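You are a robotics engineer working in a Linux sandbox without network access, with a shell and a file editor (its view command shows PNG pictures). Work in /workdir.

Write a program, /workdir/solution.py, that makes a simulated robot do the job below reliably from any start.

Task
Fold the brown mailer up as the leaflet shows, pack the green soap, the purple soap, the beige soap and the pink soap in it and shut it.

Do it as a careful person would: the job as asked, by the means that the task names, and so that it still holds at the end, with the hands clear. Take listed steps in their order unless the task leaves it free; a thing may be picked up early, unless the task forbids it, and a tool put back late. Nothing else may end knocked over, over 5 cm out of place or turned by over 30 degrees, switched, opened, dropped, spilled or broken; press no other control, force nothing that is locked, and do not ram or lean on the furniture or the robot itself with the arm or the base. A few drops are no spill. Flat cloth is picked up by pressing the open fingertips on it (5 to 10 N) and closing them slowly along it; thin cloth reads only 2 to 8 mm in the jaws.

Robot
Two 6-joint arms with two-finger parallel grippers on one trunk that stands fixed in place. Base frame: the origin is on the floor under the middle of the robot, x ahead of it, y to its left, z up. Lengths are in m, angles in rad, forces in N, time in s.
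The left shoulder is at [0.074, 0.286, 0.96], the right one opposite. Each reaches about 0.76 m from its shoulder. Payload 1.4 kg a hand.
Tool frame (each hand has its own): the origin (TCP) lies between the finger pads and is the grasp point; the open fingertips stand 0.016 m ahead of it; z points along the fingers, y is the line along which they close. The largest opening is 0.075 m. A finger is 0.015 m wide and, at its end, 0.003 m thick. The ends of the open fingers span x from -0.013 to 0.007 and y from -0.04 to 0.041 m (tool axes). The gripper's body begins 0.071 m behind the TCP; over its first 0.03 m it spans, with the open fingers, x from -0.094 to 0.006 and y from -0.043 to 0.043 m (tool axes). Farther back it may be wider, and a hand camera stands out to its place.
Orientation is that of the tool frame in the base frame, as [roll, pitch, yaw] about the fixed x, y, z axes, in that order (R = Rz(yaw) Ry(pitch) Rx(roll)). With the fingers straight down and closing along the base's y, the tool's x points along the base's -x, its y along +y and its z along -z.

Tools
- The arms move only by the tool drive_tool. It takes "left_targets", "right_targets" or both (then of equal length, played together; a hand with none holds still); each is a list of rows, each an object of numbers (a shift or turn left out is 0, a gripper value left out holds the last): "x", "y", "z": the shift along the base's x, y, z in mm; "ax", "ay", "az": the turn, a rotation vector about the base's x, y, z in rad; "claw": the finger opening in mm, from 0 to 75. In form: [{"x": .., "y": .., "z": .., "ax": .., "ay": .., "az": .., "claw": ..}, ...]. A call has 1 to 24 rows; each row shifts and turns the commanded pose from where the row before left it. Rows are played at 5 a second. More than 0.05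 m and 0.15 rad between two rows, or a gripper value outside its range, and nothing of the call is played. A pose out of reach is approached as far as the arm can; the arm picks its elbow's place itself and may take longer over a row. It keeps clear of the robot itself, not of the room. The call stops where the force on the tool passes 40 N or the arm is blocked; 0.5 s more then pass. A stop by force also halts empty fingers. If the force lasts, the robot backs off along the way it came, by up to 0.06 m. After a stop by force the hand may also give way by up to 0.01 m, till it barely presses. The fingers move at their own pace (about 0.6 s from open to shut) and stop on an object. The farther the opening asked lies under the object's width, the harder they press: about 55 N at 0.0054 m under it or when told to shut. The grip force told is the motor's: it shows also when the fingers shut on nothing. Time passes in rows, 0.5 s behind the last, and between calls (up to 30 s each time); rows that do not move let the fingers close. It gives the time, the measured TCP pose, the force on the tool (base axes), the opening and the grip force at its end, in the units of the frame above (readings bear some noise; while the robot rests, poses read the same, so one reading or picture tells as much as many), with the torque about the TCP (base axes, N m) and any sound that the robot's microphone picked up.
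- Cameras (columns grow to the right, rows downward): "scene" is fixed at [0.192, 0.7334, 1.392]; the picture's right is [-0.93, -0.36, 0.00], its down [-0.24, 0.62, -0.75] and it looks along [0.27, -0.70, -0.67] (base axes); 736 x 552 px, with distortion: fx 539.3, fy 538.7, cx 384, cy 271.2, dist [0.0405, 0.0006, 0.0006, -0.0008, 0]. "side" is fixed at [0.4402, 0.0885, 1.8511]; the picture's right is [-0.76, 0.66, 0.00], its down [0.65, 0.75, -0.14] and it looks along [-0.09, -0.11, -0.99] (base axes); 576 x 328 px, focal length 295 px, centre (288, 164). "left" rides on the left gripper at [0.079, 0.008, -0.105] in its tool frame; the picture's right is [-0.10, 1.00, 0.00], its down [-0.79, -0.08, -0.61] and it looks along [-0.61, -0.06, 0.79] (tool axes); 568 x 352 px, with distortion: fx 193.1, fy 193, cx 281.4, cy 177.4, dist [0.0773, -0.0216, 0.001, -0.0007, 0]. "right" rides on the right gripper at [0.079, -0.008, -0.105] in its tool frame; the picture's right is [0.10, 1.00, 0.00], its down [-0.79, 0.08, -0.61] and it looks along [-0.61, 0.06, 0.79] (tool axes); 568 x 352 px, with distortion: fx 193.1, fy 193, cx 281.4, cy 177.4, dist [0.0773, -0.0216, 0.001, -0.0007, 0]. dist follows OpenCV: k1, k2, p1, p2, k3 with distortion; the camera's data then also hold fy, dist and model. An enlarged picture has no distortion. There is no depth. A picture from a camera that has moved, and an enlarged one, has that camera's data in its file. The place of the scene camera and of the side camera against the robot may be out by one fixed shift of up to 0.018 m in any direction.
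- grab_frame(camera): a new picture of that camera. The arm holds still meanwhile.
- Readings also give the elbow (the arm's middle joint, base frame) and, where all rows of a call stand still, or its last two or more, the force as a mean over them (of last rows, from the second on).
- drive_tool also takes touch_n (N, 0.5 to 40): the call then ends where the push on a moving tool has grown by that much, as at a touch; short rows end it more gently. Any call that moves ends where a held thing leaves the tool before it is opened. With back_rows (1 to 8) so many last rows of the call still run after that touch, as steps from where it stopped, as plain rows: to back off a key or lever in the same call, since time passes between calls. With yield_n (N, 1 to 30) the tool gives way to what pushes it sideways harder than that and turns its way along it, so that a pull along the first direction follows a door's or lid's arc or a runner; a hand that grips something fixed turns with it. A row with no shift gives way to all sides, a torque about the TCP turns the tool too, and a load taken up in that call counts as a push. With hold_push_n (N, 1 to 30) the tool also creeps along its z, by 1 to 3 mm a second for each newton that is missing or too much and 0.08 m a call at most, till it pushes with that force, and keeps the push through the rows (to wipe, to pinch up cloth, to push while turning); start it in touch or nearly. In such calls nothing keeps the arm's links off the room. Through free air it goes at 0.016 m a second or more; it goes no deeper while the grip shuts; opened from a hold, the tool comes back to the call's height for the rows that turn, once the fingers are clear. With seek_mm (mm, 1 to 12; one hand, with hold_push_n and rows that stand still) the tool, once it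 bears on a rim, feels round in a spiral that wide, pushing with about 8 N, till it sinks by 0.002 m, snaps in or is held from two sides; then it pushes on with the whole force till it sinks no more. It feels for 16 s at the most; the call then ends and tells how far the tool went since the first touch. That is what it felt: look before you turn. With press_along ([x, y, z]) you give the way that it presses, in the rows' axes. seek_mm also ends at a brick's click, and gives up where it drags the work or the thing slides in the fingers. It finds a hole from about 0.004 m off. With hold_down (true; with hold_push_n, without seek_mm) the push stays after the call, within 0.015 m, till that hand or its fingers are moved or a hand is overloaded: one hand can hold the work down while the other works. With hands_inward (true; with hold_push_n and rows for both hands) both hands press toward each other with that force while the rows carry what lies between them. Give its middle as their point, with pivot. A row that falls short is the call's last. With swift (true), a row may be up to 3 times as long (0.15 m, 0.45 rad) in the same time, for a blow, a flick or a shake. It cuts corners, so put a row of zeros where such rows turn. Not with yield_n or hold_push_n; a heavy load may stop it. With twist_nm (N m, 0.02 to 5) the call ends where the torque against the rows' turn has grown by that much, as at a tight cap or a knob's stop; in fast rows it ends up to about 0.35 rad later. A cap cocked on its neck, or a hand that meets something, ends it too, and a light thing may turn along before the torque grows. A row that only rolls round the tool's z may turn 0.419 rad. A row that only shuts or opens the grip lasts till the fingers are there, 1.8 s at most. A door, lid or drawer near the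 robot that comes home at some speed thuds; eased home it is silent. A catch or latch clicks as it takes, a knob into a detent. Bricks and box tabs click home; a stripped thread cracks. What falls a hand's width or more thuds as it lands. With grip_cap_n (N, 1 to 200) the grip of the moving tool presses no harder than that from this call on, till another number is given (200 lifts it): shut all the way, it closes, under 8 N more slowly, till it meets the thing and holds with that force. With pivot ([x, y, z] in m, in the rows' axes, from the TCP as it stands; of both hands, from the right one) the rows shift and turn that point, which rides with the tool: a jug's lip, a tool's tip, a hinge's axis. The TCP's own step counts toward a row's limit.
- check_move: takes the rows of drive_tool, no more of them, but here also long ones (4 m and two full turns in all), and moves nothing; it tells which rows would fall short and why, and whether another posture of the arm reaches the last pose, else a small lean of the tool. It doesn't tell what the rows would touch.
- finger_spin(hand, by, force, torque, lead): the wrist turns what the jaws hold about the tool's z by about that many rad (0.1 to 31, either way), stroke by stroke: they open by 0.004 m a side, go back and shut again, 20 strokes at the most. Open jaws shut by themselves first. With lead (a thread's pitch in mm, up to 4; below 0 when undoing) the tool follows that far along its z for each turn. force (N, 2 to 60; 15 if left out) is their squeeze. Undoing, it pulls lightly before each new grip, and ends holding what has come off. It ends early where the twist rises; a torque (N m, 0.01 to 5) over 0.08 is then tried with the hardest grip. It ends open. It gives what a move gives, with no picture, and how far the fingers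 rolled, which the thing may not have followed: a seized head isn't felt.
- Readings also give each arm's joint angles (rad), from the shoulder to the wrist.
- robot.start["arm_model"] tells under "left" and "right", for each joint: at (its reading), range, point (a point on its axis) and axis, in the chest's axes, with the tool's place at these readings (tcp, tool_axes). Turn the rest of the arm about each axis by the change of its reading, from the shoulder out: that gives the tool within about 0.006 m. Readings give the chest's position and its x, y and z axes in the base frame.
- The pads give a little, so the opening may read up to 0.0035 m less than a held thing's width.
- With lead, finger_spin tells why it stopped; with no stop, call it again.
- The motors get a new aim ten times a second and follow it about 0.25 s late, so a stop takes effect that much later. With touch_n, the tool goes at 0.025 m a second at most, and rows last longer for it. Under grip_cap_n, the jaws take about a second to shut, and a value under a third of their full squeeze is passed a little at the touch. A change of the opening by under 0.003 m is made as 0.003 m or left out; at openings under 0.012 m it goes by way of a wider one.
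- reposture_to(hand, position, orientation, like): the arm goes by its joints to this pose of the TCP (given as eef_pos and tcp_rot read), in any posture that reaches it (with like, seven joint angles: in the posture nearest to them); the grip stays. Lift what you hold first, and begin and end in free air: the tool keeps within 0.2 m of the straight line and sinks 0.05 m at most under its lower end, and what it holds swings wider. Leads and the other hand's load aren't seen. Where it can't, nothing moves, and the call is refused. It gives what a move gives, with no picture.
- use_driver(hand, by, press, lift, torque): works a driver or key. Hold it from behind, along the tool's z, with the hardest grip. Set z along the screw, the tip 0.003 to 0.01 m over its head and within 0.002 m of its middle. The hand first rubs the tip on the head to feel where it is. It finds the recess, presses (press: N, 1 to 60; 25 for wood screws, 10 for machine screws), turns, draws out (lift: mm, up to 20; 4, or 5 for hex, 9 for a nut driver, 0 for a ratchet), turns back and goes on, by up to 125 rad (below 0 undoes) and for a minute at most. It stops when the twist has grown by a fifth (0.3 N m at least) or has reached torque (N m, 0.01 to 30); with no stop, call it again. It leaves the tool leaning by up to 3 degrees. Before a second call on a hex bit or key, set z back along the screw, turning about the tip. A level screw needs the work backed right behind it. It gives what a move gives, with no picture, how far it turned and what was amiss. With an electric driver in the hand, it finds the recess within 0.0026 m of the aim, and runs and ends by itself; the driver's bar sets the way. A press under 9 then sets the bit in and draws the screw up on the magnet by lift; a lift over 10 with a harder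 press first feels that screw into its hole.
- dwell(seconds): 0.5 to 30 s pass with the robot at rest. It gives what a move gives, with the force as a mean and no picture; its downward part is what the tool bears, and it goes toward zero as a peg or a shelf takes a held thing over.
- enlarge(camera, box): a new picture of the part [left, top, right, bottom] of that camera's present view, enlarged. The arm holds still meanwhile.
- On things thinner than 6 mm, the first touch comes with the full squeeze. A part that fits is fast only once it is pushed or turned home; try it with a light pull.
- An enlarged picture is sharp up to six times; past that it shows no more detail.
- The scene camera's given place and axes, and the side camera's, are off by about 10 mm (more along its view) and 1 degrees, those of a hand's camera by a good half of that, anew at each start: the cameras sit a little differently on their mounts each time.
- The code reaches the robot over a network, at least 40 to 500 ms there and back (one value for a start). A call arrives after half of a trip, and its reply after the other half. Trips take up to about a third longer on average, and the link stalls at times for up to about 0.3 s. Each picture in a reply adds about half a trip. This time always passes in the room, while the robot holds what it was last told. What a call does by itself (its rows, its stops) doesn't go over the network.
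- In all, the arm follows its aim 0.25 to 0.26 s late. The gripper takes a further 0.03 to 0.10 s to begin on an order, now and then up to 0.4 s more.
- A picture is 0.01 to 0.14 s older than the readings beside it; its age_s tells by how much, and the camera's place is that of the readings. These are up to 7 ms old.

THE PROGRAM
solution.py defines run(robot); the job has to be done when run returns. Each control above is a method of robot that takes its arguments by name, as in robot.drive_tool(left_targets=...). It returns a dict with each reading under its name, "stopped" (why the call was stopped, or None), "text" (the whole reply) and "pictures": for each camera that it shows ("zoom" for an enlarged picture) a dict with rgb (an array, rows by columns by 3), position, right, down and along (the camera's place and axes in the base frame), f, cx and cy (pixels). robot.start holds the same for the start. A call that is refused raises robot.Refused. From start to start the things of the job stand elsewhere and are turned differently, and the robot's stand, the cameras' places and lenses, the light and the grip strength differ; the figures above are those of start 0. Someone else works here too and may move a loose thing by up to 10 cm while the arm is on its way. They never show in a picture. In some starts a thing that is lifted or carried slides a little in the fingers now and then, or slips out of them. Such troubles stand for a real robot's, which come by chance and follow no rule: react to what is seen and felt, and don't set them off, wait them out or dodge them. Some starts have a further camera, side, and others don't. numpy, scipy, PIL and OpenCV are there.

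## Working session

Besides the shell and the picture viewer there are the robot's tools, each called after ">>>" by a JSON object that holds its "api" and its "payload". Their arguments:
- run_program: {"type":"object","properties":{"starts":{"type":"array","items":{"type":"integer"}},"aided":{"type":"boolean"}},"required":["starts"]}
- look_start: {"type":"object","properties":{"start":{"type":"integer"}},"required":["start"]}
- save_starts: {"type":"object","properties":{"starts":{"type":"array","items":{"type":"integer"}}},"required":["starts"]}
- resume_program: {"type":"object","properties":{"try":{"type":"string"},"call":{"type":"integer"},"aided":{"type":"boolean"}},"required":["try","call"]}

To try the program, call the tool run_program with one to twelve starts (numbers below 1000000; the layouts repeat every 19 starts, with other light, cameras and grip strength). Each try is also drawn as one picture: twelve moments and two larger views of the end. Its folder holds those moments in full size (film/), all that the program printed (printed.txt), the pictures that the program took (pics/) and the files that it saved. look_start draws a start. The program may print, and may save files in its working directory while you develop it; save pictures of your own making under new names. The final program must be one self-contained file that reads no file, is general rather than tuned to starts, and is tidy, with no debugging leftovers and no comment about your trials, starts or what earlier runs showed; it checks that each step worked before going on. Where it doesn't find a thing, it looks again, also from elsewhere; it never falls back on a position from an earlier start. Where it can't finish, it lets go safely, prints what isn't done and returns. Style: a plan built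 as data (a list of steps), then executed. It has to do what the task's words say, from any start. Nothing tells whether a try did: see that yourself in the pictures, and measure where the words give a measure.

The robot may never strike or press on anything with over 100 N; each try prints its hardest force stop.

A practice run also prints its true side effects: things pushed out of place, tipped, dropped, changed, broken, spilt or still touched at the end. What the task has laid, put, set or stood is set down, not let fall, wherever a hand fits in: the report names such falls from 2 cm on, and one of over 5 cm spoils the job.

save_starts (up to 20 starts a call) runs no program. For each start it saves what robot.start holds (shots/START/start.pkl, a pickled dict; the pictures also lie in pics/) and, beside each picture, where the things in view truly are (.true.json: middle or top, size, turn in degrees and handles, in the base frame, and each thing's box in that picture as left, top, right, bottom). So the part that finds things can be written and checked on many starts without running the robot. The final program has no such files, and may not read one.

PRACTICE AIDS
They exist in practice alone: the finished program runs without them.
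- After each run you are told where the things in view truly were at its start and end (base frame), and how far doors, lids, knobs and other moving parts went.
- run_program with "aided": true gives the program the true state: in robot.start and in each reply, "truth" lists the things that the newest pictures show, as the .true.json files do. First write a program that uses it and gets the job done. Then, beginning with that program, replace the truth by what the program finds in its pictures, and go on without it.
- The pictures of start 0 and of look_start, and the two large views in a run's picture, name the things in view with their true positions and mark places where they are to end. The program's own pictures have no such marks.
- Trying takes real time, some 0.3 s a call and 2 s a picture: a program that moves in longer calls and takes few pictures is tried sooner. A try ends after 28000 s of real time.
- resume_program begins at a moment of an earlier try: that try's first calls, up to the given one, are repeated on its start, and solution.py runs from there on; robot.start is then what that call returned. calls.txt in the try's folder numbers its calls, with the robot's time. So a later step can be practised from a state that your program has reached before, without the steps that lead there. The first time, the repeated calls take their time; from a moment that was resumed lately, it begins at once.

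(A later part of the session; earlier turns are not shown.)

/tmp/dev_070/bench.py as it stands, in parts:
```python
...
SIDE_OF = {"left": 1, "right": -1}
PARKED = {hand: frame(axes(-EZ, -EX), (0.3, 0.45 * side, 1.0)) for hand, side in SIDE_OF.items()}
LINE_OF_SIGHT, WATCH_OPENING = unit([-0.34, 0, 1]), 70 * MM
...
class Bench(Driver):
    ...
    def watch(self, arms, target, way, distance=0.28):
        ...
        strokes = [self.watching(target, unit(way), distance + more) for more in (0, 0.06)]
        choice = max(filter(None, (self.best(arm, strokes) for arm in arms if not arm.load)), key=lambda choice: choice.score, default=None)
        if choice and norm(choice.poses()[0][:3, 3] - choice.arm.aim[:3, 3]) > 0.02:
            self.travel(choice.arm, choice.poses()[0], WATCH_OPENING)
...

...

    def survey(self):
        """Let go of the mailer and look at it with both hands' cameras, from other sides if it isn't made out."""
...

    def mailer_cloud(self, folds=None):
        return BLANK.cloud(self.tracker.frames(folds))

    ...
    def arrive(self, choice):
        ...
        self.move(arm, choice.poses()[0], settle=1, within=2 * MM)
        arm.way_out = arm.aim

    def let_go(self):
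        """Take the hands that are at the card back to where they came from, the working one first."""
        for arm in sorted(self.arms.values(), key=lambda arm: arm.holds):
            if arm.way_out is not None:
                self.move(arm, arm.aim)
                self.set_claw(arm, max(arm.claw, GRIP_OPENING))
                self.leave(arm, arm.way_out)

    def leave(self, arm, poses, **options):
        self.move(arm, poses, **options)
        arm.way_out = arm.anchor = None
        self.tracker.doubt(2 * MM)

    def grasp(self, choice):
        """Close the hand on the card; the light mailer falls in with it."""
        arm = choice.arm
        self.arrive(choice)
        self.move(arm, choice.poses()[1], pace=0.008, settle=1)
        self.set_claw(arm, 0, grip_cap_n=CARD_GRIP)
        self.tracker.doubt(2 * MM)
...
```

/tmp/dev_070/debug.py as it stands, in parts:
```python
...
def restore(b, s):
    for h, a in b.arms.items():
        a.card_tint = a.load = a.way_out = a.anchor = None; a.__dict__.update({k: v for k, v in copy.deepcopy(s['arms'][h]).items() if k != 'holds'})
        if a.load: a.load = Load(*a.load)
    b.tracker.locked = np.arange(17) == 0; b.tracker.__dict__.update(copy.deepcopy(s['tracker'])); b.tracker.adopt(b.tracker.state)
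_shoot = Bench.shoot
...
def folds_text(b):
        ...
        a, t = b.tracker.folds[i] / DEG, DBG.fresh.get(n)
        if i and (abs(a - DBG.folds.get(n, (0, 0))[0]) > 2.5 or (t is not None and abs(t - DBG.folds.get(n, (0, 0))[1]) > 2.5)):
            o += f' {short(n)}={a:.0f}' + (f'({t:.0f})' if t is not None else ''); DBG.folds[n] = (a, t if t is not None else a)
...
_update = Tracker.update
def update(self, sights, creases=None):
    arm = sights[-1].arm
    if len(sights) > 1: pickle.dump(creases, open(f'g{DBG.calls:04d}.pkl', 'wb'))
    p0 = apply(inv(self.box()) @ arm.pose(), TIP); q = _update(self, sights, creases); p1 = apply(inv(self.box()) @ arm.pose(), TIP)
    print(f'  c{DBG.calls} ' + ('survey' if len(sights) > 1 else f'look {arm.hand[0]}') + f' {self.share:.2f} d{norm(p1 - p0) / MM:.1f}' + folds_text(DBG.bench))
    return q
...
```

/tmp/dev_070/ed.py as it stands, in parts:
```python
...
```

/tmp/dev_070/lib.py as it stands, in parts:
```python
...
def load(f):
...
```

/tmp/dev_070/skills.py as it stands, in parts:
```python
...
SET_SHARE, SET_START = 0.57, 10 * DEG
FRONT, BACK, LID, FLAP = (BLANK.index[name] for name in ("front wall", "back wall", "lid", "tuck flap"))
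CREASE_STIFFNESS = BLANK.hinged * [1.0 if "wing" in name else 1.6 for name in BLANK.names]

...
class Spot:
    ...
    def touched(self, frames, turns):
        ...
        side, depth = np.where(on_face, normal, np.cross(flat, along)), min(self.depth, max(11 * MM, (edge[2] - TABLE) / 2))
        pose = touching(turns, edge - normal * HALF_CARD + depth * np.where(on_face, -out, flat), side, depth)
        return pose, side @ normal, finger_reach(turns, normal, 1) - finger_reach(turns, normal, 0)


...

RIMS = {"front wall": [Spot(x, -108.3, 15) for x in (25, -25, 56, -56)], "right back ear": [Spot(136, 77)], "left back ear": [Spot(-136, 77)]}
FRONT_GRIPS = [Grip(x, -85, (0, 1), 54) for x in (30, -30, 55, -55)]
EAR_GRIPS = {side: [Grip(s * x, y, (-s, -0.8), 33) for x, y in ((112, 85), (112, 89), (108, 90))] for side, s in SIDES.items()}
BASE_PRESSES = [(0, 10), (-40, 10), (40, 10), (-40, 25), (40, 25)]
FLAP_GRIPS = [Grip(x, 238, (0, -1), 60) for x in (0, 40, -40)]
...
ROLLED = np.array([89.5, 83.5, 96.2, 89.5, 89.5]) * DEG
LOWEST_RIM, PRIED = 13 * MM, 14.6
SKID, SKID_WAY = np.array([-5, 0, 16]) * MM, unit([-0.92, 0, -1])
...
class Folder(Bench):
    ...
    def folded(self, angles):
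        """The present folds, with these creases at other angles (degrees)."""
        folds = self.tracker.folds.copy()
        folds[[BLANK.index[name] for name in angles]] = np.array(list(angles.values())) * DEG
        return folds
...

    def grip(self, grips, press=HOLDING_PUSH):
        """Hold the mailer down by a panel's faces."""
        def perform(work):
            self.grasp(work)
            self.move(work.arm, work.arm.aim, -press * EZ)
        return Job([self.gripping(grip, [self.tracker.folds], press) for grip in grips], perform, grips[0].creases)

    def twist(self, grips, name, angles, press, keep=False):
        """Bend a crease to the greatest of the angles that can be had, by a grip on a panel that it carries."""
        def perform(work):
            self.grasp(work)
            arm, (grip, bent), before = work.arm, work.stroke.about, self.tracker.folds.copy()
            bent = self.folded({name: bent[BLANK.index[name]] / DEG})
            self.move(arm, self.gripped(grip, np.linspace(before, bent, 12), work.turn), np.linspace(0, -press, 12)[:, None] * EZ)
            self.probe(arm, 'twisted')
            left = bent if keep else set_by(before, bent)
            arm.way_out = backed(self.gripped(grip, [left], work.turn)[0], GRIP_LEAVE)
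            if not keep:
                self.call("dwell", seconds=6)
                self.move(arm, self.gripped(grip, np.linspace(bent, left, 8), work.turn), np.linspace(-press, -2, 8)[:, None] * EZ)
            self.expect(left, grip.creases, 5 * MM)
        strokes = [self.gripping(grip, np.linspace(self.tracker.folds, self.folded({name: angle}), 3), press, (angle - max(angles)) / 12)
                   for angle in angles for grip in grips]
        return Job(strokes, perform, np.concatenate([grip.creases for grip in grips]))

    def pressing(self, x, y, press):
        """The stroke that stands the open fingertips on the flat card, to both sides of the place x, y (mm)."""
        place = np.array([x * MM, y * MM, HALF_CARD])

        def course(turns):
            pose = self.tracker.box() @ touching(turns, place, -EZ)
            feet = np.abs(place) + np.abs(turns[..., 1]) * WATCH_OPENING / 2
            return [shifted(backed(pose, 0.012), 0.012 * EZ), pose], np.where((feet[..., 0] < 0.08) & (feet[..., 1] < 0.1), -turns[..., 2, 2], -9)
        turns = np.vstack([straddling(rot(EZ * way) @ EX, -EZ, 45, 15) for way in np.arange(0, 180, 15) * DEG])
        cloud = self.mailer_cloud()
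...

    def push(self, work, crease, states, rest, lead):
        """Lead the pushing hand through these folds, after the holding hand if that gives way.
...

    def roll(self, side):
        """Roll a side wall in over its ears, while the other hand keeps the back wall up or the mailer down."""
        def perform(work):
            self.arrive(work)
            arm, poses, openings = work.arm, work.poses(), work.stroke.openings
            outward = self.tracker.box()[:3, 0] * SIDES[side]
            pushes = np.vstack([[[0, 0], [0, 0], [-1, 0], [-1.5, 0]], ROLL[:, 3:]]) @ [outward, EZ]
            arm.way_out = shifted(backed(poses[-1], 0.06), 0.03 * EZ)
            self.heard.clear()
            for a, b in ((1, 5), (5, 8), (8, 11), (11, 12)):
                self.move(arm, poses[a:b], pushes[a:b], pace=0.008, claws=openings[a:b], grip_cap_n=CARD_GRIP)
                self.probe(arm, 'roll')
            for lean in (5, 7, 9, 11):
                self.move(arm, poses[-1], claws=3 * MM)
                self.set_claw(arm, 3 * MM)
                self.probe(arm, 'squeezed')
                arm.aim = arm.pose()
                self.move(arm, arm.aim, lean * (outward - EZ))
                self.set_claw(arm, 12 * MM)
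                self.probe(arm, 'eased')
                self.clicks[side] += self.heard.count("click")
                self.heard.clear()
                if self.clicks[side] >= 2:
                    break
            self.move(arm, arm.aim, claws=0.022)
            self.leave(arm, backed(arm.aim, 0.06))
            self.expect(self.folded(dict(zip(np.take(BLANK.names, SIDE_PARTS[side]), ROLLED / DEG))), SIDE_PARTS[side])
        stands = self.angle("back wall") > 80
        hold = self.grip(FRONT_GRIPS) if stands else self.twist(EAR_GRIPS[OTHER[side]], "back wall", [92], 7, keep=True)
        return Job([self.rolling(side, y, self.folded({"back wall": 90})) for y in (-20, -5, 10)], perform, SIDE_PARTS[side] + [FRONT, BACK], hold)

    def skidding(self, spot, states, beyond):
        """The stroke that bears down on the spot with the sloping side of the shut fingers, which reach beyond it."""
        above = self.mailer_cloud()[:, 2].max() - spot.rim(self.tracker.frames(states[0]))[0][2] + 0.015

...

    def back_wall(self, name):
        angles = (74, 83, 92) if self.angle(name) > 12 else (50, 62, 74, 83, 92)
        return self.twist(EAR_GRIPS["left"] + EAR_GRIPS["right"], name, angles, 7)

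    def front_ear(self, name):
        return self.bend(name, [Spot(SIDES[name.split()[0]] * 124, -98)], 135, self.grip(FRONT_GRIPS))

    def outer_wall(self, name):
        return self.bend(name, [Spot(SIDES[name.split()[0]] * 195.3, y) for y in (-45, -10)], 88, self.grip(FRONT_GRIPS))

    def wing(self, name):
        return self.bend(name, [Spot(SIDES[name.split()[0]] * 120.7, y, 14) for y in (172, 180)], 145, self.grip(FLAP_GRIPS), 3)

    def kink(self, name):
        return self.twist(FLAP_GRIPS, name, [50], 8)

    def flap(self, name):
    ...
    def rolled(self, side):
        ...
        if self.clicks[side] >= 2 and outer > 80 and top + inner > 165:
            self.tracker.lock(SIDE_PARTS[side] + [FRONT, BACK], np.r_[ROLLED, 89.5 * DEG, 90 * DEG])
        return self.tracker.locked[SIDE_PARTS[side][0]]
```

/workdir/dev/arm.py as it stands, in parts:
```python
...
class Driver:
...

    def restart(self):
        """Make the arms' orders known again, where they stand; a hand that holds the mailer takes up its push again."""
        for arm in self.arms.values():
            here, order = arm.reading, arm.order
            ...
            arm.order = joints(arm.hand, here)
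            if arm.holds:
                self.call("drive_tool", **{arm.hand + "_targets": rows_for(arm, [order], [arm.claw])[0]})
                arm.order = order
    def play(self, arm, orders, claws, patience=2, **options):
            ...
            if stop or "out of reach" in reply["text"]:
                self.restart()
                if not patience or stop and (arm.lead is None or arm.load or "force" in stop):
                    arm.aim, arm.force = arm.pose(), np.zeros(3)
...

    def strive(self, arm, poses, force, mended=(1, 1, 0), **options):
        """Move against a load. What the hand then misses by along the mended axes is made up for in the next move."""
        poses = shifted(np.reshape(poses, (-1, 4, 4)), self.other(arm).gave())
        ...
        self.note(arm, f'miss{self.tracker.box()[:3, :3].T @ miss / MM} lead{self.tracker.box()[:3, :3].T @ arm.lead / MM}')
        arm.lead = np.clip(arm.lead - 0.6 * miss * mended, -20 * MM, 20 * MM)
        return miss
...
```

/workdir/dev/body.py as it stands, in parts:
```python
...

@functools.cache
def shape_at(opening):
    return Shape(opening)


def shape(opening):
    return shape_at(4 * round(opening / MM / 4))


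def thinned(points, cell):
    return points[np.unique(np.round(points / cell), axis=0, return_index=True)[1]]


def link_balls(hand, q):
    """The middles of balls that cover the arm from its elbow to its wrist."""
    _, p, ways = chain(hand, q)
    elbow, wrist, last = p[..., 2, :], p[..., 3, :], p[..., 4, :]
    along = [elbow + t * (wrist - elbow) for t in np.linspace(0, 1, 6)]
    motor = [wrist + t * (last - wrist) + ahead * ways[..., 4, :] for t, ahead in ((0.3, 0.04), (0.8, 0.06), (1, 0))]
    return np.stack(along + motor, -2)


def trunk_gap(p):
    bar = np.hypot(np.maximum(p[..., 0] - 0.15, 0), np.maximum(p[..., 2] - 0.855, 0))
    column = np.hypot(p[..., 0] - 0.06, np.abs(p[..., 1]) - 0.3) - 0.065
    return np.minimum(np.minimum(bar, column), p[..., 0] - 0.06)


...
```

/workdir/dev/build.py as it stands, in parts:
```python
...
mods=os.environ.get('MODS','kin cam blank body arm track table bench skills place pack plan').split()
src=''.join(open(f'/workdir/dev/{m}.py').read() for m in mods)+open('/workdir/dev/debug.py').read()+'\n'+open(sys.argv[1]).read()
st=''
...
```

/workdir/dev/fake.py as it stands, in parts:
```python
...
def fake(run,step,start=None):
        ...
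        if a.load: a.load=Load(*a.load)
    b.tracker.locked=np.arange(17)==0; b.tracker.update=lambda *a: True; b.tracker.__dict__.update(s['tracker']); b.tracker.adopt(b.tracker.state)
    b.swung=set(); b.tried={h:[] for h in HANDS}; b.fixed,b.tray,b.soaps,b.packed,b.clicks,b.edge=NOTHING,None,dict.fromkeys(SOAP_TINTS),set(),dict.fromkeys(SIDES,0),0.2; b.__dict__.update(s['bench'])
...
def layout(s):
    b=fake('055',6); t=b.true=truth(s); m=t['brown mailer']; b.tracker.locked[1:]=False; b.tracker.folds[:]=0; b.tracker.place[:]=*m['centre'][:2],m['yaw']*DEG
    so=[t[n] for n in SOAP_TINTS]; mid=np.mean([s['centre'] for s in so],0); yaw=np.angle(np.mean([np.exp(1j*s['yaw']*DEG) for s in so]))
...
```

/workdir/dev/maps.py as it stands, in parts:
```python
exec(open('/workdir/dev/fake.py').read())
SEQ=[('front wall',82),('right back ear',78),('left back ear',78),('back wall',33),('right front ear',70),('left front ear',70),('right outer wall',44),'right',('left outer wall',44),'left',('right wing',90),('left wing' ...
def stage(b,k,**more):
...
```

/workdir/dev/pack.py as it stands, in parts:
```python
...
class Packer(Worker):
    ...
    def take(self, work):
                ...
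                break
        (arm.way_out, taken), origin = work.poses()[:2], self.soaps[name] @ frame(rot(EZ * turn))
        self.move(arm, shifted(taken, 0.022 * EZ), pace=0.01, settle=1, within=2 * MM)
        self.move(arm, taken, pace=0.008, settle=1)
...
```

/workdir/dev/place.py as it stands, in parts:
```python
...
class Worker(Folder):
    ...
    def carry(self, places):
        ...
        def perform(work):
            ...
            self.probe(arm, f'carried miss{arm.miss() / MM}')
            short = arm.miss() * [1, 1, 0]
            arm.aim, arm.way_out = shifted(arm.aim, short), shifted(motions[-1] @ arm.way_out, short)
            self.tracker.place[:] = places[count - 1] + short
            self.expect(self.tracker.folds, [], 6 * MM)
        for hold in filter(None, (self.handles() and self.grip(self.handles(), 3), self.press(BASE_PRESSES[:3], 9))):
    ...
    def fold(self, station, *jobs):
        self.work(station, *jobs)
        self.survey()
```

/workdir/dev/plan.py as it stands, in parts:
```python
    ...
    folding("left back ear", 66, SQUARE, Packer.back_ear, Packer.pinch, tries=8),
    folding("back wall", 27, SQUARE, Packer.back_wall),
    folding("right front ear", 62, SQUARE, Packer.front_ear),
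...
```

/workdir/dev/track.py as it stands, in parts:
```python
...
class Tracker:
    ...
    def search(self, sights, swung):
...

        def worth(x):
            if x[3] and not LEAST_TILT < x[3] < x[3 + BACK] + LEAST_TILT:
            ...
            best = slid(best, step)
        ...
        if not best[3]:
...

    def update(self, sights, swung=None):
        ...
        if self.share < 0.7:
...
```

```bash
cd /workdir && cat > /tmp/p.py <<'E'
import sys; sys.path.insert(0,'/workdir/dev')
from ed import *
sub('arm.py','''    def restart(self):
        """Make the arms' orders known again, where they stand; a hand that holds the mailer takes up its push again."""
''','''    def restart(self, stopped=None):
        """Make the arms' orders known again, where they stand; the hand that holds the mailer takes up its push again."""
''','            if arm.holds:\n                self.call','            if arm.holds and arm is not stopped:\n                self.call',
'                self.restart()\n','                self.restart(arm)\n',
'def strive(self, arm, poses, force, mended=(1, 1, 0), **options):','def strive(self, arm, poses, force, dip=0, **options):',
'What the hand then misses by along the mended axes is made up for in the next move.','What the hand then misses by is made up for in the next move: sideways, and down by up to dip.',
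'np.clip(arm.lead - 0.6 * miss * mended, -20 * MM, 20 * MM)','np.clip(arm.lead - 0.6 * miss, (-MOST_LEAD, -MOST_LEAD, -dip), (MOST_LEAD, MOST_LEAD, 0))',
'ROW = (','MOST_LEAD = 20 * MM\nROW = (')
sub('place.py','        self.restart()\n','        self.restart()\n')
sub('bench.py','frame(axes(-EZ, -EX), (0.3, 0.45 * side, 1.0))','frame(axes([0.25, 0.1 * side, -1], -EX), (0.34, 0.47 * side, 0.96))',
'''        choice = max(filter(None, (self.best(arm, strokes) for arm in arms if not arm.load)), key=lambda choice: choice.score, default=None)
''','''        choices = [self.best(arm, strokes, self.body(self.other(arm)) if self.other(arm).holds else NOTHING) for arm in arms if not arm.load]
        choice = max(filter(None, choices), key=lambda choice: choice.score, default=None)
''','        arm.way_out = arm.aim\n','        arm.lead = np.zeros(3)\n')
between('bench.py','    def survey(self):','    def mailer_cloud','''    def make_out(self, arms):
        """Look at the mailer with these hands' cameras, from other sides if it isn't made out."""
        for way in VIEWPOINTS:
            for arm in sorted(arms, key=lambda arm: norm(arm.aim[:3, 3] - self.tracker.box()[:3, 3])):
                self.watch_mailer(arm, way)
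            if self.tracker.update([self.sight(arm) for arm in arms], sorted(self.swung)):
                return
            self.swung.update([BASE, *np.nonzero(self.tracker.folds > 10 * DEG)[0]])
            self.tracker.doubt(10 * MM, self.swung, 4 * DEG)
        raise Trouble("the mailer can't be made out")

    def survey(self):
        self.let_go()
        self.make_out(list(self.arms.values()))
        self.swung.clear()

''')
between('bench.py','    def let_go(self):','    def grasp(self','''    def let_go(self):
        """Take the hands that are at work away from it, the holding one last."""
        for arm in sorted(self.arms.values(), key=lambda arm: arm.holds):
            if arm.lead is not None:
                self.release(arm)

    def release(self, arm):
        """Stop pushing, open the fingers if they hold card, and draw them back."""
        self.move(arm, arm.pose())
        if arm.opening > arm.claw + 0.5 * MM and not arm.load:
            self.set_claw(arm, arm.opening + GRIP_OPENING)
        self.leave(arm, backed(arm.aim, GRIP_LEAVE))

    def leave(self, arm, poses, **options):
        self.move(arm, poses, **options)
        arm.lead = arm.anchor = None
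        self.tracker.doubt(2 * MM)

''')
sub('pack.py','''        (arm.way_out, taken), origin = work.poses()[:2], self.soaps[name] @ frame(rot(EZ * turn))
''','''        taken, origin, arm.lead = work.poses()[1], self.soaps[name] @ frame(rot(EZ * turn)), np.zeros(3)
''')
sub('place.py','''            arm.aim, arm.way_out = shifted(arm.aim, short), shifted(motions[-1] @ arm.way_out, short)
            self.tracker.place[:] = places[count - 1] + short
''','''            self.tracker.place[:] = places[count - 1] + short
''','''            short = arm.miss() * [1, 1, 0]
            self.tracker.place[:] = places[count - 1] + short
''','''            self.tracker.place[:] = places[count - 1] + arm.miss() * [1, 1, 0]
''','''        self.work(station, *jobs)
        self.survey()
''','''        """Do one of the jobs and see what came of it; a mailer that has tipped onto its lid is righted instead."""
        self.work(station, *([lambda: self.held_back_wall("back wall")] if self.tracker.folds[BASE] else jobs))
        self.survey()
''')
sub('plan.py','folding("back wall", 27, SQUARE, Packer.back_wall)','folding("back wall", 38, SQUARE, Packer.back_wall, Packer.held_back_wall)')
sub('skills.py','''FRONT, BACK, LID, FLAP = (BLANK.index[name] for name in ("front wall", "back wall", "lid", "tuck flap"))
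''','',
'''        pose = touching(turns, edge - normal * HALF_CARD + depth * np.where(on_face, -out, flat), side, depth)
        return pose, side @ normal,''','''        pose = touching(turns, edge - normal * HALF_CARD + depth * np.where(on_face, -out, flat), side, depth)
        sunk = np.maximum(TABLE - apply(pose, TIP_MIDDLE)[..., 2] + finger_reach(turns, -EZ, depth), 0)
        return shifted(pose, sunk[..., None] * EZ), side @ normal,''',
'Spot(x, -108.3, 15)','Spot(x, -108.3, 19)',
'LOWEST_RIM, PRIED = 13 * MM, 14.6','LOWEST_RIM, LIFTED_RIM, PRIED = 13 * MM, 24 * MM, 14.6',
'''        """The present folds, with these creases at other angles (degrees)."""
        folds = self.tracker.folds.copy()
''','''        """The present folds, with the base down and these creases at other angles (degrees)."""
        folds = np.r_[0, self.tracker.folds[1:]]
''')
between('skills.py','    def grip(self, grips','    def pressing(self','''    def grip(self, grips, press=HOLDING_PUSH):
        """Hold the mailer down by a panel's faces."""
        states = [self.tracker.folds.copy()] + [self.folded({})] * bool(self.tracker.folds[BASE])

        def perform(work):
            self.grasp(work)
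            self.move(work.arm, work.poses()[len(states)], -press * EZ)
            self.tracker.pin([BASE], 0)
        return Job([self.gripping(grip, states, press) for grip in grips], perform, grips[0].creases)

    def twist(self, grips, name, angles, press, keep=False):
        """Bend a crease to the greatest of the angles that can be had, by a grip on a panel that it carries."""
        def lead(work, start, end, presses):
            poses = self.gripped(work.stroke.about[0], np.linspace(start, end, 2 * len(presses) + 1), work.turn)
            for k, press in enumerate(presses):
                self.strive(work.arm, poses[2 * k + 1:2 * k + 3], -press * EZ)
            return poses[-1]

        def perform(work):
            self.grasp(work)
            (grip, bent), before = work.stroke.about, self.folded({})
            bent = self.folded({name: bent[BLANK.index[name]] / DEG})
            left = bent if keep else set_by(before, bent)
            self.expect(left, grip.creases, 5 * MM)
            self.strive(work.arm, lead(work, before, bent, press * np.array([0.5, 0.8, 1, 1, 1])), -press * EZ)
            self.probe(work.arm, 'twisted')
            if not keep:
                self.call("dwell", seconds=6)
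                lead(work, bent, left, press * np.array([0.8, 0.6, 0.3]))
        strokes = [self.gripping(grip, np.linspace(self.folded({}), self.folded({name: angle}), 3), press, (angle - max(angles)) / 12)
                   for angle in angles for grip in grips]
        return Job(strokes, perform, np.concatenate([grip.creases for grip in grips]))

''')
sub('skills.py','folds[[BLANK.index[name] for name in angles]] = np.array(list(angles.values())) * DEG','''for name, angle in angles.items():
            folds[BLANK.index[name]] = angle * DEG''')
between('skills.py','    def push(self, work','    def roll(self','''    def push(self, work, crease, states, rest):
        """Lead the pushing hand through these folds; tells whether it stayed on the panel."""
        spot = work.stroke.about
        for folds in states:
            frames = self.tracker.frames(folds)
            lever, normal = spot.lever(frames, crease), spot.rim(frames)[2]
            pose = spot.touched(frames, self.tracker.box()[:3, :3] @ work.turn)[0]
            if self.strive(work.arm, pose, normal * moments(rest, folds)[crease] / max(lever @ normal, 0.02), MOST_LEAD) @ normal > 15 * MM:
                return False
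        return True

    def set_against(self, work):
        """Bring the pushing fingers up to their spot, or under it while the holding hand lifts the mailer."""
        arm, holder, spot = work.arm, self.other(work.arm), work.stroke.about
        edge, out, normal = spot.rim(self.tracker.frames())
        if edge[2] > TABLE + 0.02:
            return self.move(arm, shifted(work.poses()[1], -4 * MM * normal), pace=0.008, settle=3, within=1.5 * MM)
        held, push, lying = holder.aim, holder.force, edge[2] < TABLE + LOWEST_RIM
        try:
            if lying:
                self.move(holder, [held, shifted(held, LIFT * EZ)], settle=1)
            self.move(arm, shifted(work.poses()[1], 0.018 * unit(out * [1, 1, 0]) + 4 * MM * EZ), pace=0.008, settle=2)
            self.move(arm, work.poses()[1], pace=0.008, settle=1)
        finally:
            if lying:
                self.move(holder, [held, held], [0 * EZ, push])

    def bend(self, name, spots, angle, hold, setting=0.5):
        """Push the named crease to the angle, at one of the spots, and let it spring back against the hand."""
        crease, before, frames = BLANK.index[name], self.tracker.folds.copy(), self.tracker.frames()
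        height = spots[0].rim(frames)[0][2] - TABLE
        start = self.folded({name: (before[crease] + (height < LOWEST_RIM) * (LIFTED_RIM - height) / norm(spots[0].lever(frames, crease))) / DEG})
        keys = np.linspace(start, self.folded({name: angle}), 2 + int((angle - start[crease] / DEG) / 30))

        def perform(work):
            self.arrive(work)
            self.set_against(work)
            self.probe(work.arm, f'set miss{work.arm.miss() / MM}')
            arm, spot, rest = work.arm, work.stroke.about, set_by(before, keys[-1])
            steps = 2 + int((keys[-1] - start)[crease] * norm(spot.lever(frames, crease)) / (6 * MM + 0.06 * spot.length))
            self.expect(rest, [crease])
            if self.push(work, crease, np.linspace(start, keys[-1], steps)[[*range(1, steps), -1]], before):
                self.probe(arm, f'bent holder{self.other(arm).gave() / MM}')
                self.call("dwell", seconds=setting)
                self.push(work, crease, np.linspace(keys[-1], rest, 5)[1:], rest)
                self.leave(arm, self.pushing(spot, [rest]).course(work.turn)[0][0])
        return Job([self.pushing(spot, keys, -0.2 * k) for k, spot in enumerate(spots)], perform, [crease], hold)

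    def rolling(self, side, y, folds):
        """The stroke that pushes a side wall up, rolls its inner wall over and squeezes the two together."""
        outer, bent = folds[SIDE_PARTS[side][0]], folds[SIDE_PARTS[side][1:3]].sum()
        rolled = np.arctan2(84 - ROLL[:, 0], ROLL[:, 1] - 55)
        opening = max(np.interp(bent, rolled, ROLL[:, 2]), 22)
        path = [(87 + 55 * np.cos(a) + max(33 * np.cos(a + bent), 53 * np.cos(a + bent)) + 6 * np.sin(a + bent),
                 55 * np.sin(a) + 33 * np.sin(a + bent) - 6 * np.cos(a + bent), opening, push, 0)
                for a, push in zip(np.linspace(outer, 85 * DEG, 3), (0, -1, -1.5))]
        above = (path[0][0] + 14 * np.sin(outer + bent), max(path[0][1] - 14 * np.cos(outer + bent), 70), opening, 0, 0)
        path = np.array([above, *path, *ROLL[:-1][rolled[:-1] > bent - 10 * DEG], ROLL[-1]])

        def course(turns):
            return [self.tracker.box() @ touching(turns, np.array([SIDES[side] * (x + opening / 2), y, z]) * MM, -EZ)
                    for x, z, opening in path[:, :3]], -turns[..., 2, 2]
        cloud, own = self.mailer_cloud(folds), np.isin(BLANK.skin_owner, SIDE_PARTS[side])
        return Stroke(course, straddling(EX, -EZ, 45), [cloud] + [cloud[~own]] * (len(path) - 1), list(path[:, 2] * MM), path[:, 3:])

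''')
between('skills.py','    def roll(self','    def skidding','''    def roll(self, side):
        """Roll a side wall in over its ears, while the other hand keeps the back wall up or the mailer down."""
        def perform(work):
            arm, parts = work.arm, SIDE_PARTS[side]
            if not stands:
                self.make_out([arm])
            self.arrive(work)
            poses, outward, rolled = work.poses(), self.tracker.box()[:3, 0] * SIDES[side], self.folded({})
            rolled[parts] = ROLLED
            self.expect(set_by(self.folded({}), rolled), parts)
            self.heard.clear()
            self.move(arm, poses[1:-1], work.stroke.about[1:-1] @ [outward, EZ], pace=0.008, claws=work.stroke.openings[1:-1], grip_cap_n=CARD_GRIP)
            self.probe(arm, 'roll')
            for lean in (6, 8, 10, 12):
                self.move(arm, shifted(poses[-1], self.other(arm).gave()), claws=3 * MM)
                self.set_claw(arm, 3 * MM)
                self.probe(arm, 'squeezed')
                if not 5 * MM < arm.opening < 10 * MM:
                    raise Trouble("the fingers don't have the rolled wall between them")
                self.move(arm, arm.pose(), lean * (outward - EZ))
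                self.set_claw(arm, 12 * MM)
                self.probe(arm, 'eased')
                self.clicks[side] += self.heard.count("click")
                self.heard.clear()
                if self.clicks[side] >= 2:
                    break
            self.move(arm, shifted(poses[-1], self.other(arm).gave() - 3 * MM * outward), claws=0.022)
            self.leave(arm, backed(arm.aim, 0.06))
            self.expect(rolled, parts)
        stands = self.angle("back wall") > 80
        hold = self.grip(FRONT_GRIPS) if stands else self.twist(EAR_GRIPS[OTHER[side]], "back wall", [92], 7, keep=True)
        return Job([self.rolling(side, y, self.folded({"back wall": 90})) for y in (-20, -5, 10)], perform, SIDE_PARTS[side] + [FRONT, BACK], hold)

''')
between('skills.py','    def back_wall(self','    def front_ear','''    def back_wall(self, name):
        """With one hand the wall is bent so far that the lid won't outweigh the base."""
        return self.twist(BOTH_EARS, name, (83, 92) if self.angle(name) > 12 else (74, 83, 92), 7)

    def held_back_wall(self, name):
        """While the other hand holds the base down, the wall can be bent in two goes."""
        def perform(work):
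            first.perform(work)
            self.release(work.arm)
            again = self.twist(BOTH_EARS, name, (74, 83, 92), 5)
            if self.angle(name) < 38 and (work := self.best(work.arm, again.strokes, self.body(self.other(work.arm)))):
                again.perform(work)
        first = self.twist(BOTH_EARS, name, [angle for angle in (50, 62, 74, 83, 92) if angle > min(self.angle(name), 42) + 45], 5)
        return first._replace(perform=perform, hold=self.grip(FRONT_GRIPS))

''')
sub('skills.py','BASE_PRESSES =','BOTH_EARS = EAR_GRIPS["left"] + EAR_GRIPS["right"]\nBASE_PRESSES =',
'LOWEST_RIM, LIFTED_RIM, PRIED = 13 * MM, 24 * MM, 14.6','LOWEST_RIM, LIFTED_RIM, LIFT, PRIED = 13 * MM, 24 * MM, 42 * MM, 14.6',
'''            self.tracker.lock(SIDE_PARTS[side] + [FRONT, BACK], np.r_[ROLLED, 89.5 * DEG, 90 * DEG])
''','''            rigid = [BASE, FRONT, BACK, *SIDE_PARTS[side]]
            self.tracker.pin(rigid, np.r_[0, 89.5 * DEG, 90 * DEG, ROLLED])
            self.tracker.locked[rigid] = True
''')
sub('debug.py','a.way_out','a.lead','np.arange(17) == 0','np.zeros(17, bool)','if i and (abs','if (abs')
sub('fake.py','a.way_out','a.lead','np.arange(17)==0','np.zeros(17,bool)','b.tracker.locked[1:]=False','b.tracker.locked[:]=False')
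sub('maps.py',"('back wall',33)","('back wall',43)")
E
python3 /tmp/p.py && cat dev/dryall.sh dev/dry.py && (nohup dev/dryall.sh 0 13 14 7 4 5 > /tmp/dry.txt 2>&1 &) ; cat > /tmp/a.py <<'E'
exec(open('/workdir/dev/redo.py').read())
for run,c in (('070_start13',598),('070_start0',301),('070_start0',318),('070_start0',321),('070_start13',125),('070_start13',129),('070_start0',93),('070_start0',453)):
    sw=pickle.load(open(f'/workdir/runs/{run}/g{c:04d}.pkl','rb'))
    tr,S,d=sights(run,[c-1,c]); tr.locked[0]=False; t0=time.time(); ok=tr.update(S,sorted({0,*sw}))
    print(run,c,ok,f'{tr.share:.2f} {time.time()-t0:.1f}s',tr.place*[1e3,1e3,1/DEG],np.round(tr.folds/DEG).astype(int),[(t['centre'],t['yaw'],t['tilt']) for t in d['truth'] if t['name']=='brown mailer'])
E
python3 /tmp/a.py
```

```text
#!/bin/bash
cd /workdir; export OMP_NUM_THREADS=1 OPENBLAS_NUM_THREADS=1; rm -f /tmp/dry_*.txt
echo "$@" | tr ' ' '\n' | xargs -P2 -I{} sh -c 'timeout 900 python3 dev/dry.py {} > /tmp/dry_{}.txt 2>&1'
for s in "$@"; do cat /tmp/dry_$s.txt; done
exec(open('/workdir/dev/fake.py').read())
for s in map(int,sys.argv[1:]):
    print(f'L{s}: ',end=''); dry(layout(s))
070_start13 598 True 0.79 2.4s [448.2 190.1 -67.6] [ 1 84 47  0 -1 83 75 44  1  1  1 81 71  1  0  0  1] [([0.457, 0.193, 0.741], -68.0, 0)]
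070_start0 301 True 0.80 0.6s [348.5  89.3 -83.4] [  0 101   0   0  -1  82  -9   5   0   0   0  78  -9   1   0   0   0] [([0.343, 0.085, 0.761], -83.0, 20)]
070_start0 318 True 0.88 1.4s [347.5  90.4 -83.6] [ 0 87 23  0 -1 82 -9  0  0  0  0 79 -9  0  0  0  0] [([0.338, 0.087, 0.741], -84.0, 0)]
070_start0 321 True 0.87 1.5s [347.3  91.  -83.7] [ 0 86 23  0 -2 80 -9  1  0  0  0 78 -9  0  0  0  0] [([0.338, 0.087, 0.741], -84.0, 0)]
070_start13 125 False 0.32 1.1s [472.3 269.4 -95.9] [ 0 79  0  0  0  0  0  0  0  0  0  0  0  0  0  0  0] [([0.55, 0.242, 0.807], -83.0, 19)]
070_start13 129 True 0.98 1.1s [537.3 220.9 -79.1] [ 0 44  2 -2  0  0  0  4  0  0  0  0  0  1  0  0  0] [([0.544, 0.223, 0.746], -79.0, 2)]
070_start0 93 True 0.99 0.5s [350.3 208.3 -62.9] [ 0 40  0  0  0  0  0  0  0  0  0  0  0  0  0  0  0] [([0.342, 0.205, 0.741], -63.0, 0)]
070_start0 453 False 0.03 0.6s [355.4  89.2 -82.8] [ 0 85 35  0 -2 81 75  1  0  0  0 78 73  0  1  0  0] [([0.404, 0.186, 0.776], 16.0, 38)]
```

```bash
cd /workdir && cat > /tmp/a.py <<'E'
exec(open('/workdir/dev/redo.py').read())
ims=[]
for run,c in (('070_start13',598),('070_start0',301)):
    sw=pickle.load(open(f'/workdir/runs/{run}/g{c:04d}.pkl','rb'))
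    tr,S,d=sights(run,[c-1,c]); tr.locked[0]=False; print(np.round(tr.folds/DEG),np.round(np.sqrt(np.abs(np.diag(tr.cov)))[tr.FOLDS]/DEG))
    seen=[(s,s.camera(),s.gains(tr.frames())) for s in S]
    g=tr.search(S,sorted({0,*sw})); print(g[tr.PLACE]*[1e3,1e3,1/DEG],np.round(g[tr.FOLDS]/DEG))
    def cov(): return [round(gn[s.silhouette(tr.frames(),0.5,cm)>0].sum()) for s,cm,gn in seen]
    tr.adopt(g.copy()); print(cov()); ims+=[overlay(tr,s) for s in S]
    if c==301: tr.folds[:3]=np.array([20,86,20])*DEG; tr.place[:]=.348,.089,-83.4*DEG; tr.folds[[7,13]]=0
    else: tr.folds[[0,2,7,8,9]]=np.array([0,46,51,15,75])*DEG; tr.place[:]=.4488,.1902,-67.5*DEG
    print(cov()); ims+=[overlay(tr,s) for s in S]
montage(ims,cols=4)
E
python3 /tmp/a.py; cat /tmp/dry.txt
```

```text
[-0. 85. 92.  0. -1. 83. 75. 44.  1.  1.  1. 81. 71.  0.  0.  0.  1.] [0. 1. 8. 0. 1. 1. 7. 1. 1. 1. 1. 8. 8. 0. 0. 0. 1.]
[440.5 184.9 -66.3] [ 28.  85.  72.   4.  -1.  83.  75.  44. 112.   1.   1.  79.  71.  -2.   0.   0.   1.]
[10740, 13126]
[12028, 14969]
[ 0. 86. 23.  0.  0. 82. -9.  0.  0.  0.  0. 78. -9.  0.  0.  0.  0.] [0. 1. 8. 0. 0. 1. 0. 0. 0. 0. 0. 8. 0. 0. 1. 0. 0.]
[353.4  95.5 -85.8] [ 0. 92.  0.  0. -6. 82. -7.  8.  2.  0.  0. 78. -9.  0.  0.  0.  0.]
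[20335, 21294]
[20926, 22166]
```

```bash
cd /workdir && cat > /tmp/p.py <<'E'
import sys; sys.path.insert(0,'/workdir/dev')
from ed import *
between('track.py','        def worth(x):','        self.cov = self.cov + np.diag(np.r_[np.zeros(2 * ERRORS)','''        @functools.cache
        def worth(x):
            if x[3] and not LEAST_TILT < x[3] < x[3 + BACK] + LEAST_TILT:
                return -np.inf
            frames = BLANK.frames(on_table(*x[:3]), np.array(x[3:]))
            covered = sum(gain[sight.silhouette(frames, 0.5, camera) > 0].sum() for sight, camera, gain in seen)
            return covered - 45 * np.log1p(((x - expected) / spread) ** 2).sum()

        def varied(x, i, values):
            return max((x[:i] + (value,) + x[i + 1:] for value in (x[i], *values)), key=worth)

        def polished(x, step, creases=()):
            for _ in range(4):
                begun = x
                for i in [0, 1, 2, *(3 + crease for crease in creases)]:
                    size = MM if i < 2 else 0.5 * DEG if i == 2 else DEG
                    x = varied(x, i, x[i] + step * size * np.array([-1, 1, -2, 2, -3, 3] if i < 3 else [-1, 1, -2, 2]))
                if x[:3] == begun[:3]:
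                    break
            return x
        beam = [polished(polished(tuple(expected), 16), 6)]
        for _ in wide[:4]:
            swings = {varied(x, 3 + i, np.arange(0, 170, 12) * DEG) for x in beam for i in wide} - set(beam)
            better = {polished(x, 5, wide) for x in sorted(swings, key=worth)[-4:]}
            beam = sorted(better.union(beam), key=worth)[-3:]
        best = np.array(polished(polished(beam[-1], 3, loose), 1.5, loose))
''')
sub('track.py','def update(self, sights, swung=None):','def update(self, sights, swung=None, least=0.7):','if self.share < 0.7:','if self.share < least:')
sub('bench.py','''        for way in VIEWPOINTS:
            for arm in sorted(arms''','''        for way, least in zip(VIEWPOINTS, (0.84, 0.8, 0.7)):
            for arm in sorted(arms''','sorted(self.swung)):','sorted(self.swung), least):')
sub('debug.py','def update(self, sights, creases=None):','def update(self, sights, creases=None, least=0.7):','_update(self, sights, creases)','_update(self, sights, creases, least)',
"if len(sights) > 1: pickle.dump","if creases is not None: pickle.dump","('survey' if len(sights) > 1 else","('survey' if creases is not None else")
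E
python3 /tmp/p.py; cat > /tmp/a.py <<'E'
exec(open('/workdir/dev/redo.py').read())
for run,c in (('070_start13',598),('070_start0',301),('070_start0',318),('070_start0',321),('070_start13',125),('070_start13',129),('070_start0',93),('070_start0',381),('070_start13',662),('070_start13',718)):
    sw=pickle.load(open(f'/workdir/runs/{run}/g{c:04d}.pkl','rb'))
    tr,S,d=sights(run,[c-1,c]); tr.locked[0]=False; t0=time.time(); ok=tr.update(S,sorted({0,*sw}))
    print(run,c,ok,f'{tr.share:.2f} {time.time()-t0:.1f}s',tr.place*[1e3,1e3,1/DEG],np.round(tr.folds/DEG).astype(int),[(t['centre'],t['yaw'],t['tilt']) for t in d['truth'] if t['name']=='brown mailer'])
E
python3 /tmp/a.py; cat /tmp/dry.txt
```

```text
070_start13 598 True 0.79 3.0s [448.  190.2 -67.7] [ 2 83 48  0 -1 83 75 46  1  1  0 82 71  0  0  0  1] [([0.457, 0.193, 0.741], -68.0, 0)]
070_start0 301 True 0.99 2.2s [349.   89.  -83.1] [19 87 19  0  0 82 -9  0  0  0  0 77 -9  0  0  0  0] [([0.343, 0.085, 0.761], -83.0, 20)]
070_start0 318 True 0.88 1.0s [347.8  90.4 -83.6] [ 0 86 23  0 -1 82 -9  1  0  0  0 79 -9  0  0  0  0] [([0.338, 0.087, 0.741], -84.0, 0)]
070_start0 321 True 0.87 0.9s [347.2  91.  -83.6] [ 0 86 23  0 -2 80 -9  1  0  0  0 78 -9  0  0  0  0] [([0.338, 0.087, 0.741], -84.0, 0)]
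070_start13 125 False 0.40 0.6s [472.3 269.4 -95.9] [ 0 79  0  0  0  0  0  0  0  0  0  0  0  0  0  0  0] [([0.55, 0.242, 0.807], -83.0, 19)]
070_start13 129 True 0.97 1.4s [537.2 221.3 -79.2] [ 0 44  1 -1 -1  0  0  4  0  0  0  0  0  1  0  0  0] [([0.544, 0.223, 0.746], -79.0, 2)]
070_start0 93 True 0.99 1.4s [350.4 208.3 -62.9] [ 0 40  0  0  0  0  0  0  0  0  0  0  0  0  0  0  0] [([0.342, 0.205, 0.741], -63.0, 0)]
070_start0 381 True 0.90 0.9s [356.7  90.1 -83. ] [ 0 85 36 -1 -2 81 73  1  0  0  0 78 -9  0  1  0  0] [([0.347, 0.087, 0.741], -83.0, 0)]
070_start13 662 True 0.82 1.5s [434.4 135.8 -85.1] [ 1 84 48  0 -2 83 75 50  1 -1  1 79 72  1  0  0  1] [([0.442, 0.139, 0.741], -85.0, 0)]
070_start13 718 True 0.83 2.0s [432.3 125.9 -82.9] [-4 83 42  0 -2 83 74 69 39  4  1 77 72  2  3  0  1] [([0.442, 0.128, 0.741], -82.0, 0)]
```

```bash
cd /workdir; cat /tmp/dry.txt | cut -c1-260 | head -80; ps aux | grep -c dry; wc -l dev/*.py | tail -30
```

```text
9
   206 dev/arm.py
   296 dev/bench.py
   109 dev/blank.py
   143 dev/body.py
    13 dev/build.py
    59 dev/cam.py
   109 dev/debug.py
     3 dev/dry.py
    65 dev/e0.py
    46 dev/e1.py
    39 dev/e2.py
    32 dev/e3.py
    24 dev/e4.py
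     9 dev/ed.py
    85 dev/fake.py
   166 dev/kin.py
    16 dev/lib.py
    24 dev/maps.py
    11 dev/mont.py
   170 dev/pack.py
     6 dev/pics.py
   135 dev/place.py
    83 dev/plan.py
    10 dev/plot.py
    21 dev/redo.py
    40 dev/show.py
   427 dev/skills.py
   116 dev/table.py
   263 dev/track.py
  2726 total
```

```bash
cd /workdir; cat /tmp/dry.txt | cut -c1-260 | head -80; ps aux | grep dry | head; ls -la /tmp/dry_*.txt
```

```text
L0: 1Pb 2 3C(36,8,-84)Pb 4PB 5Ht 6b 7B 8b 9c(40,4,-94)rrrrr (24s) !{"the fingers don't have the rolled wall between them"} FAILED rolling the right wall in [ 39.9   4.4 -94. ]
L13: 1Pb 2C(44,21,-86)Pb 3 4PC(46,15,-6)B 5TTT 6C(46,15,-116)b 7B 8b 9C(44,15,-96)rrrrr (21s) !{"the fingers don't have the rolled wall between them"} FAILED rolling the right wall in [ 44.2  14.9 -96. ]
L14: 1Pb 2 3C(34,11,-42)PC(30,15,-62)b 4PB 5C(34,15,-42)HC(30,19,-112)TT 6b 7C(36,17,-132)B 8b 9C(40,23,-102)rc(42,9,-72)rrrr (29s) !{"the fingers don't have the rolled wall between them"} FAILED rolling the right wall in [ 42.2   8.8 -72. ]
L7: 1Pb 2C(33,26,-123)Pc(37,30,-143)B 3 4PB 5C(31,30,-73)C(37,18,-23)HC(33,26,-53)TT 6b 7C(41,24,-53)B 8b 9C(41,20,-83)rrrrr !{"the fingers don't have the rolled wall between them"} FAILED rolling the right wall in [ 40.6  19.7 -83. ]
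L4: 1PPb 2C(32,18,-74)C(38,14,-44)b 3 4PB 5Hc(34,12,-104)T 6b 7B 8b 9c(38,10,-94)rrrrr !{"the fingers don't have the rolled wall between them"} FAILED rolling the right wall in [ 38.4  10.4 -94. ]
L5: 1Pb 2 3Pb 4PB 5C(42,14,-116)htT 6b 7B 8b 9rc(42,10,-96)rrrr (20s) !{"the fingers don't have the rolled wall between them"} FAILED rolling the right wall in [ 41.7   9.9 -96. ]
agent    13610  0.0  0.0   4320  2616 ?        S    11:43   0:00 grep dry
-rw-r--r-- 1 agent agent 176 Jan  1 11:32 /tmp/dry_0.txt
-rw-r--r-- 1 agent agent 204 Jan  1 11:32 /tmp/dry_13.txt
-rw-r--r-- 1 agent agent 242 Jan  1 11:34 /tmp/dry_14.txt
-rw-r--r-- 1 agent agent 197 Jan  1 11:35 /tmp/dry_4.txt
-rw-r--r-- 1 agent agent 180 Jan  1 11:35 /tmp/dry_5.txt
-rw-r--r-- 1 agent agent 235 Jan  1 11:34 /tmp/dry_7.txt
```

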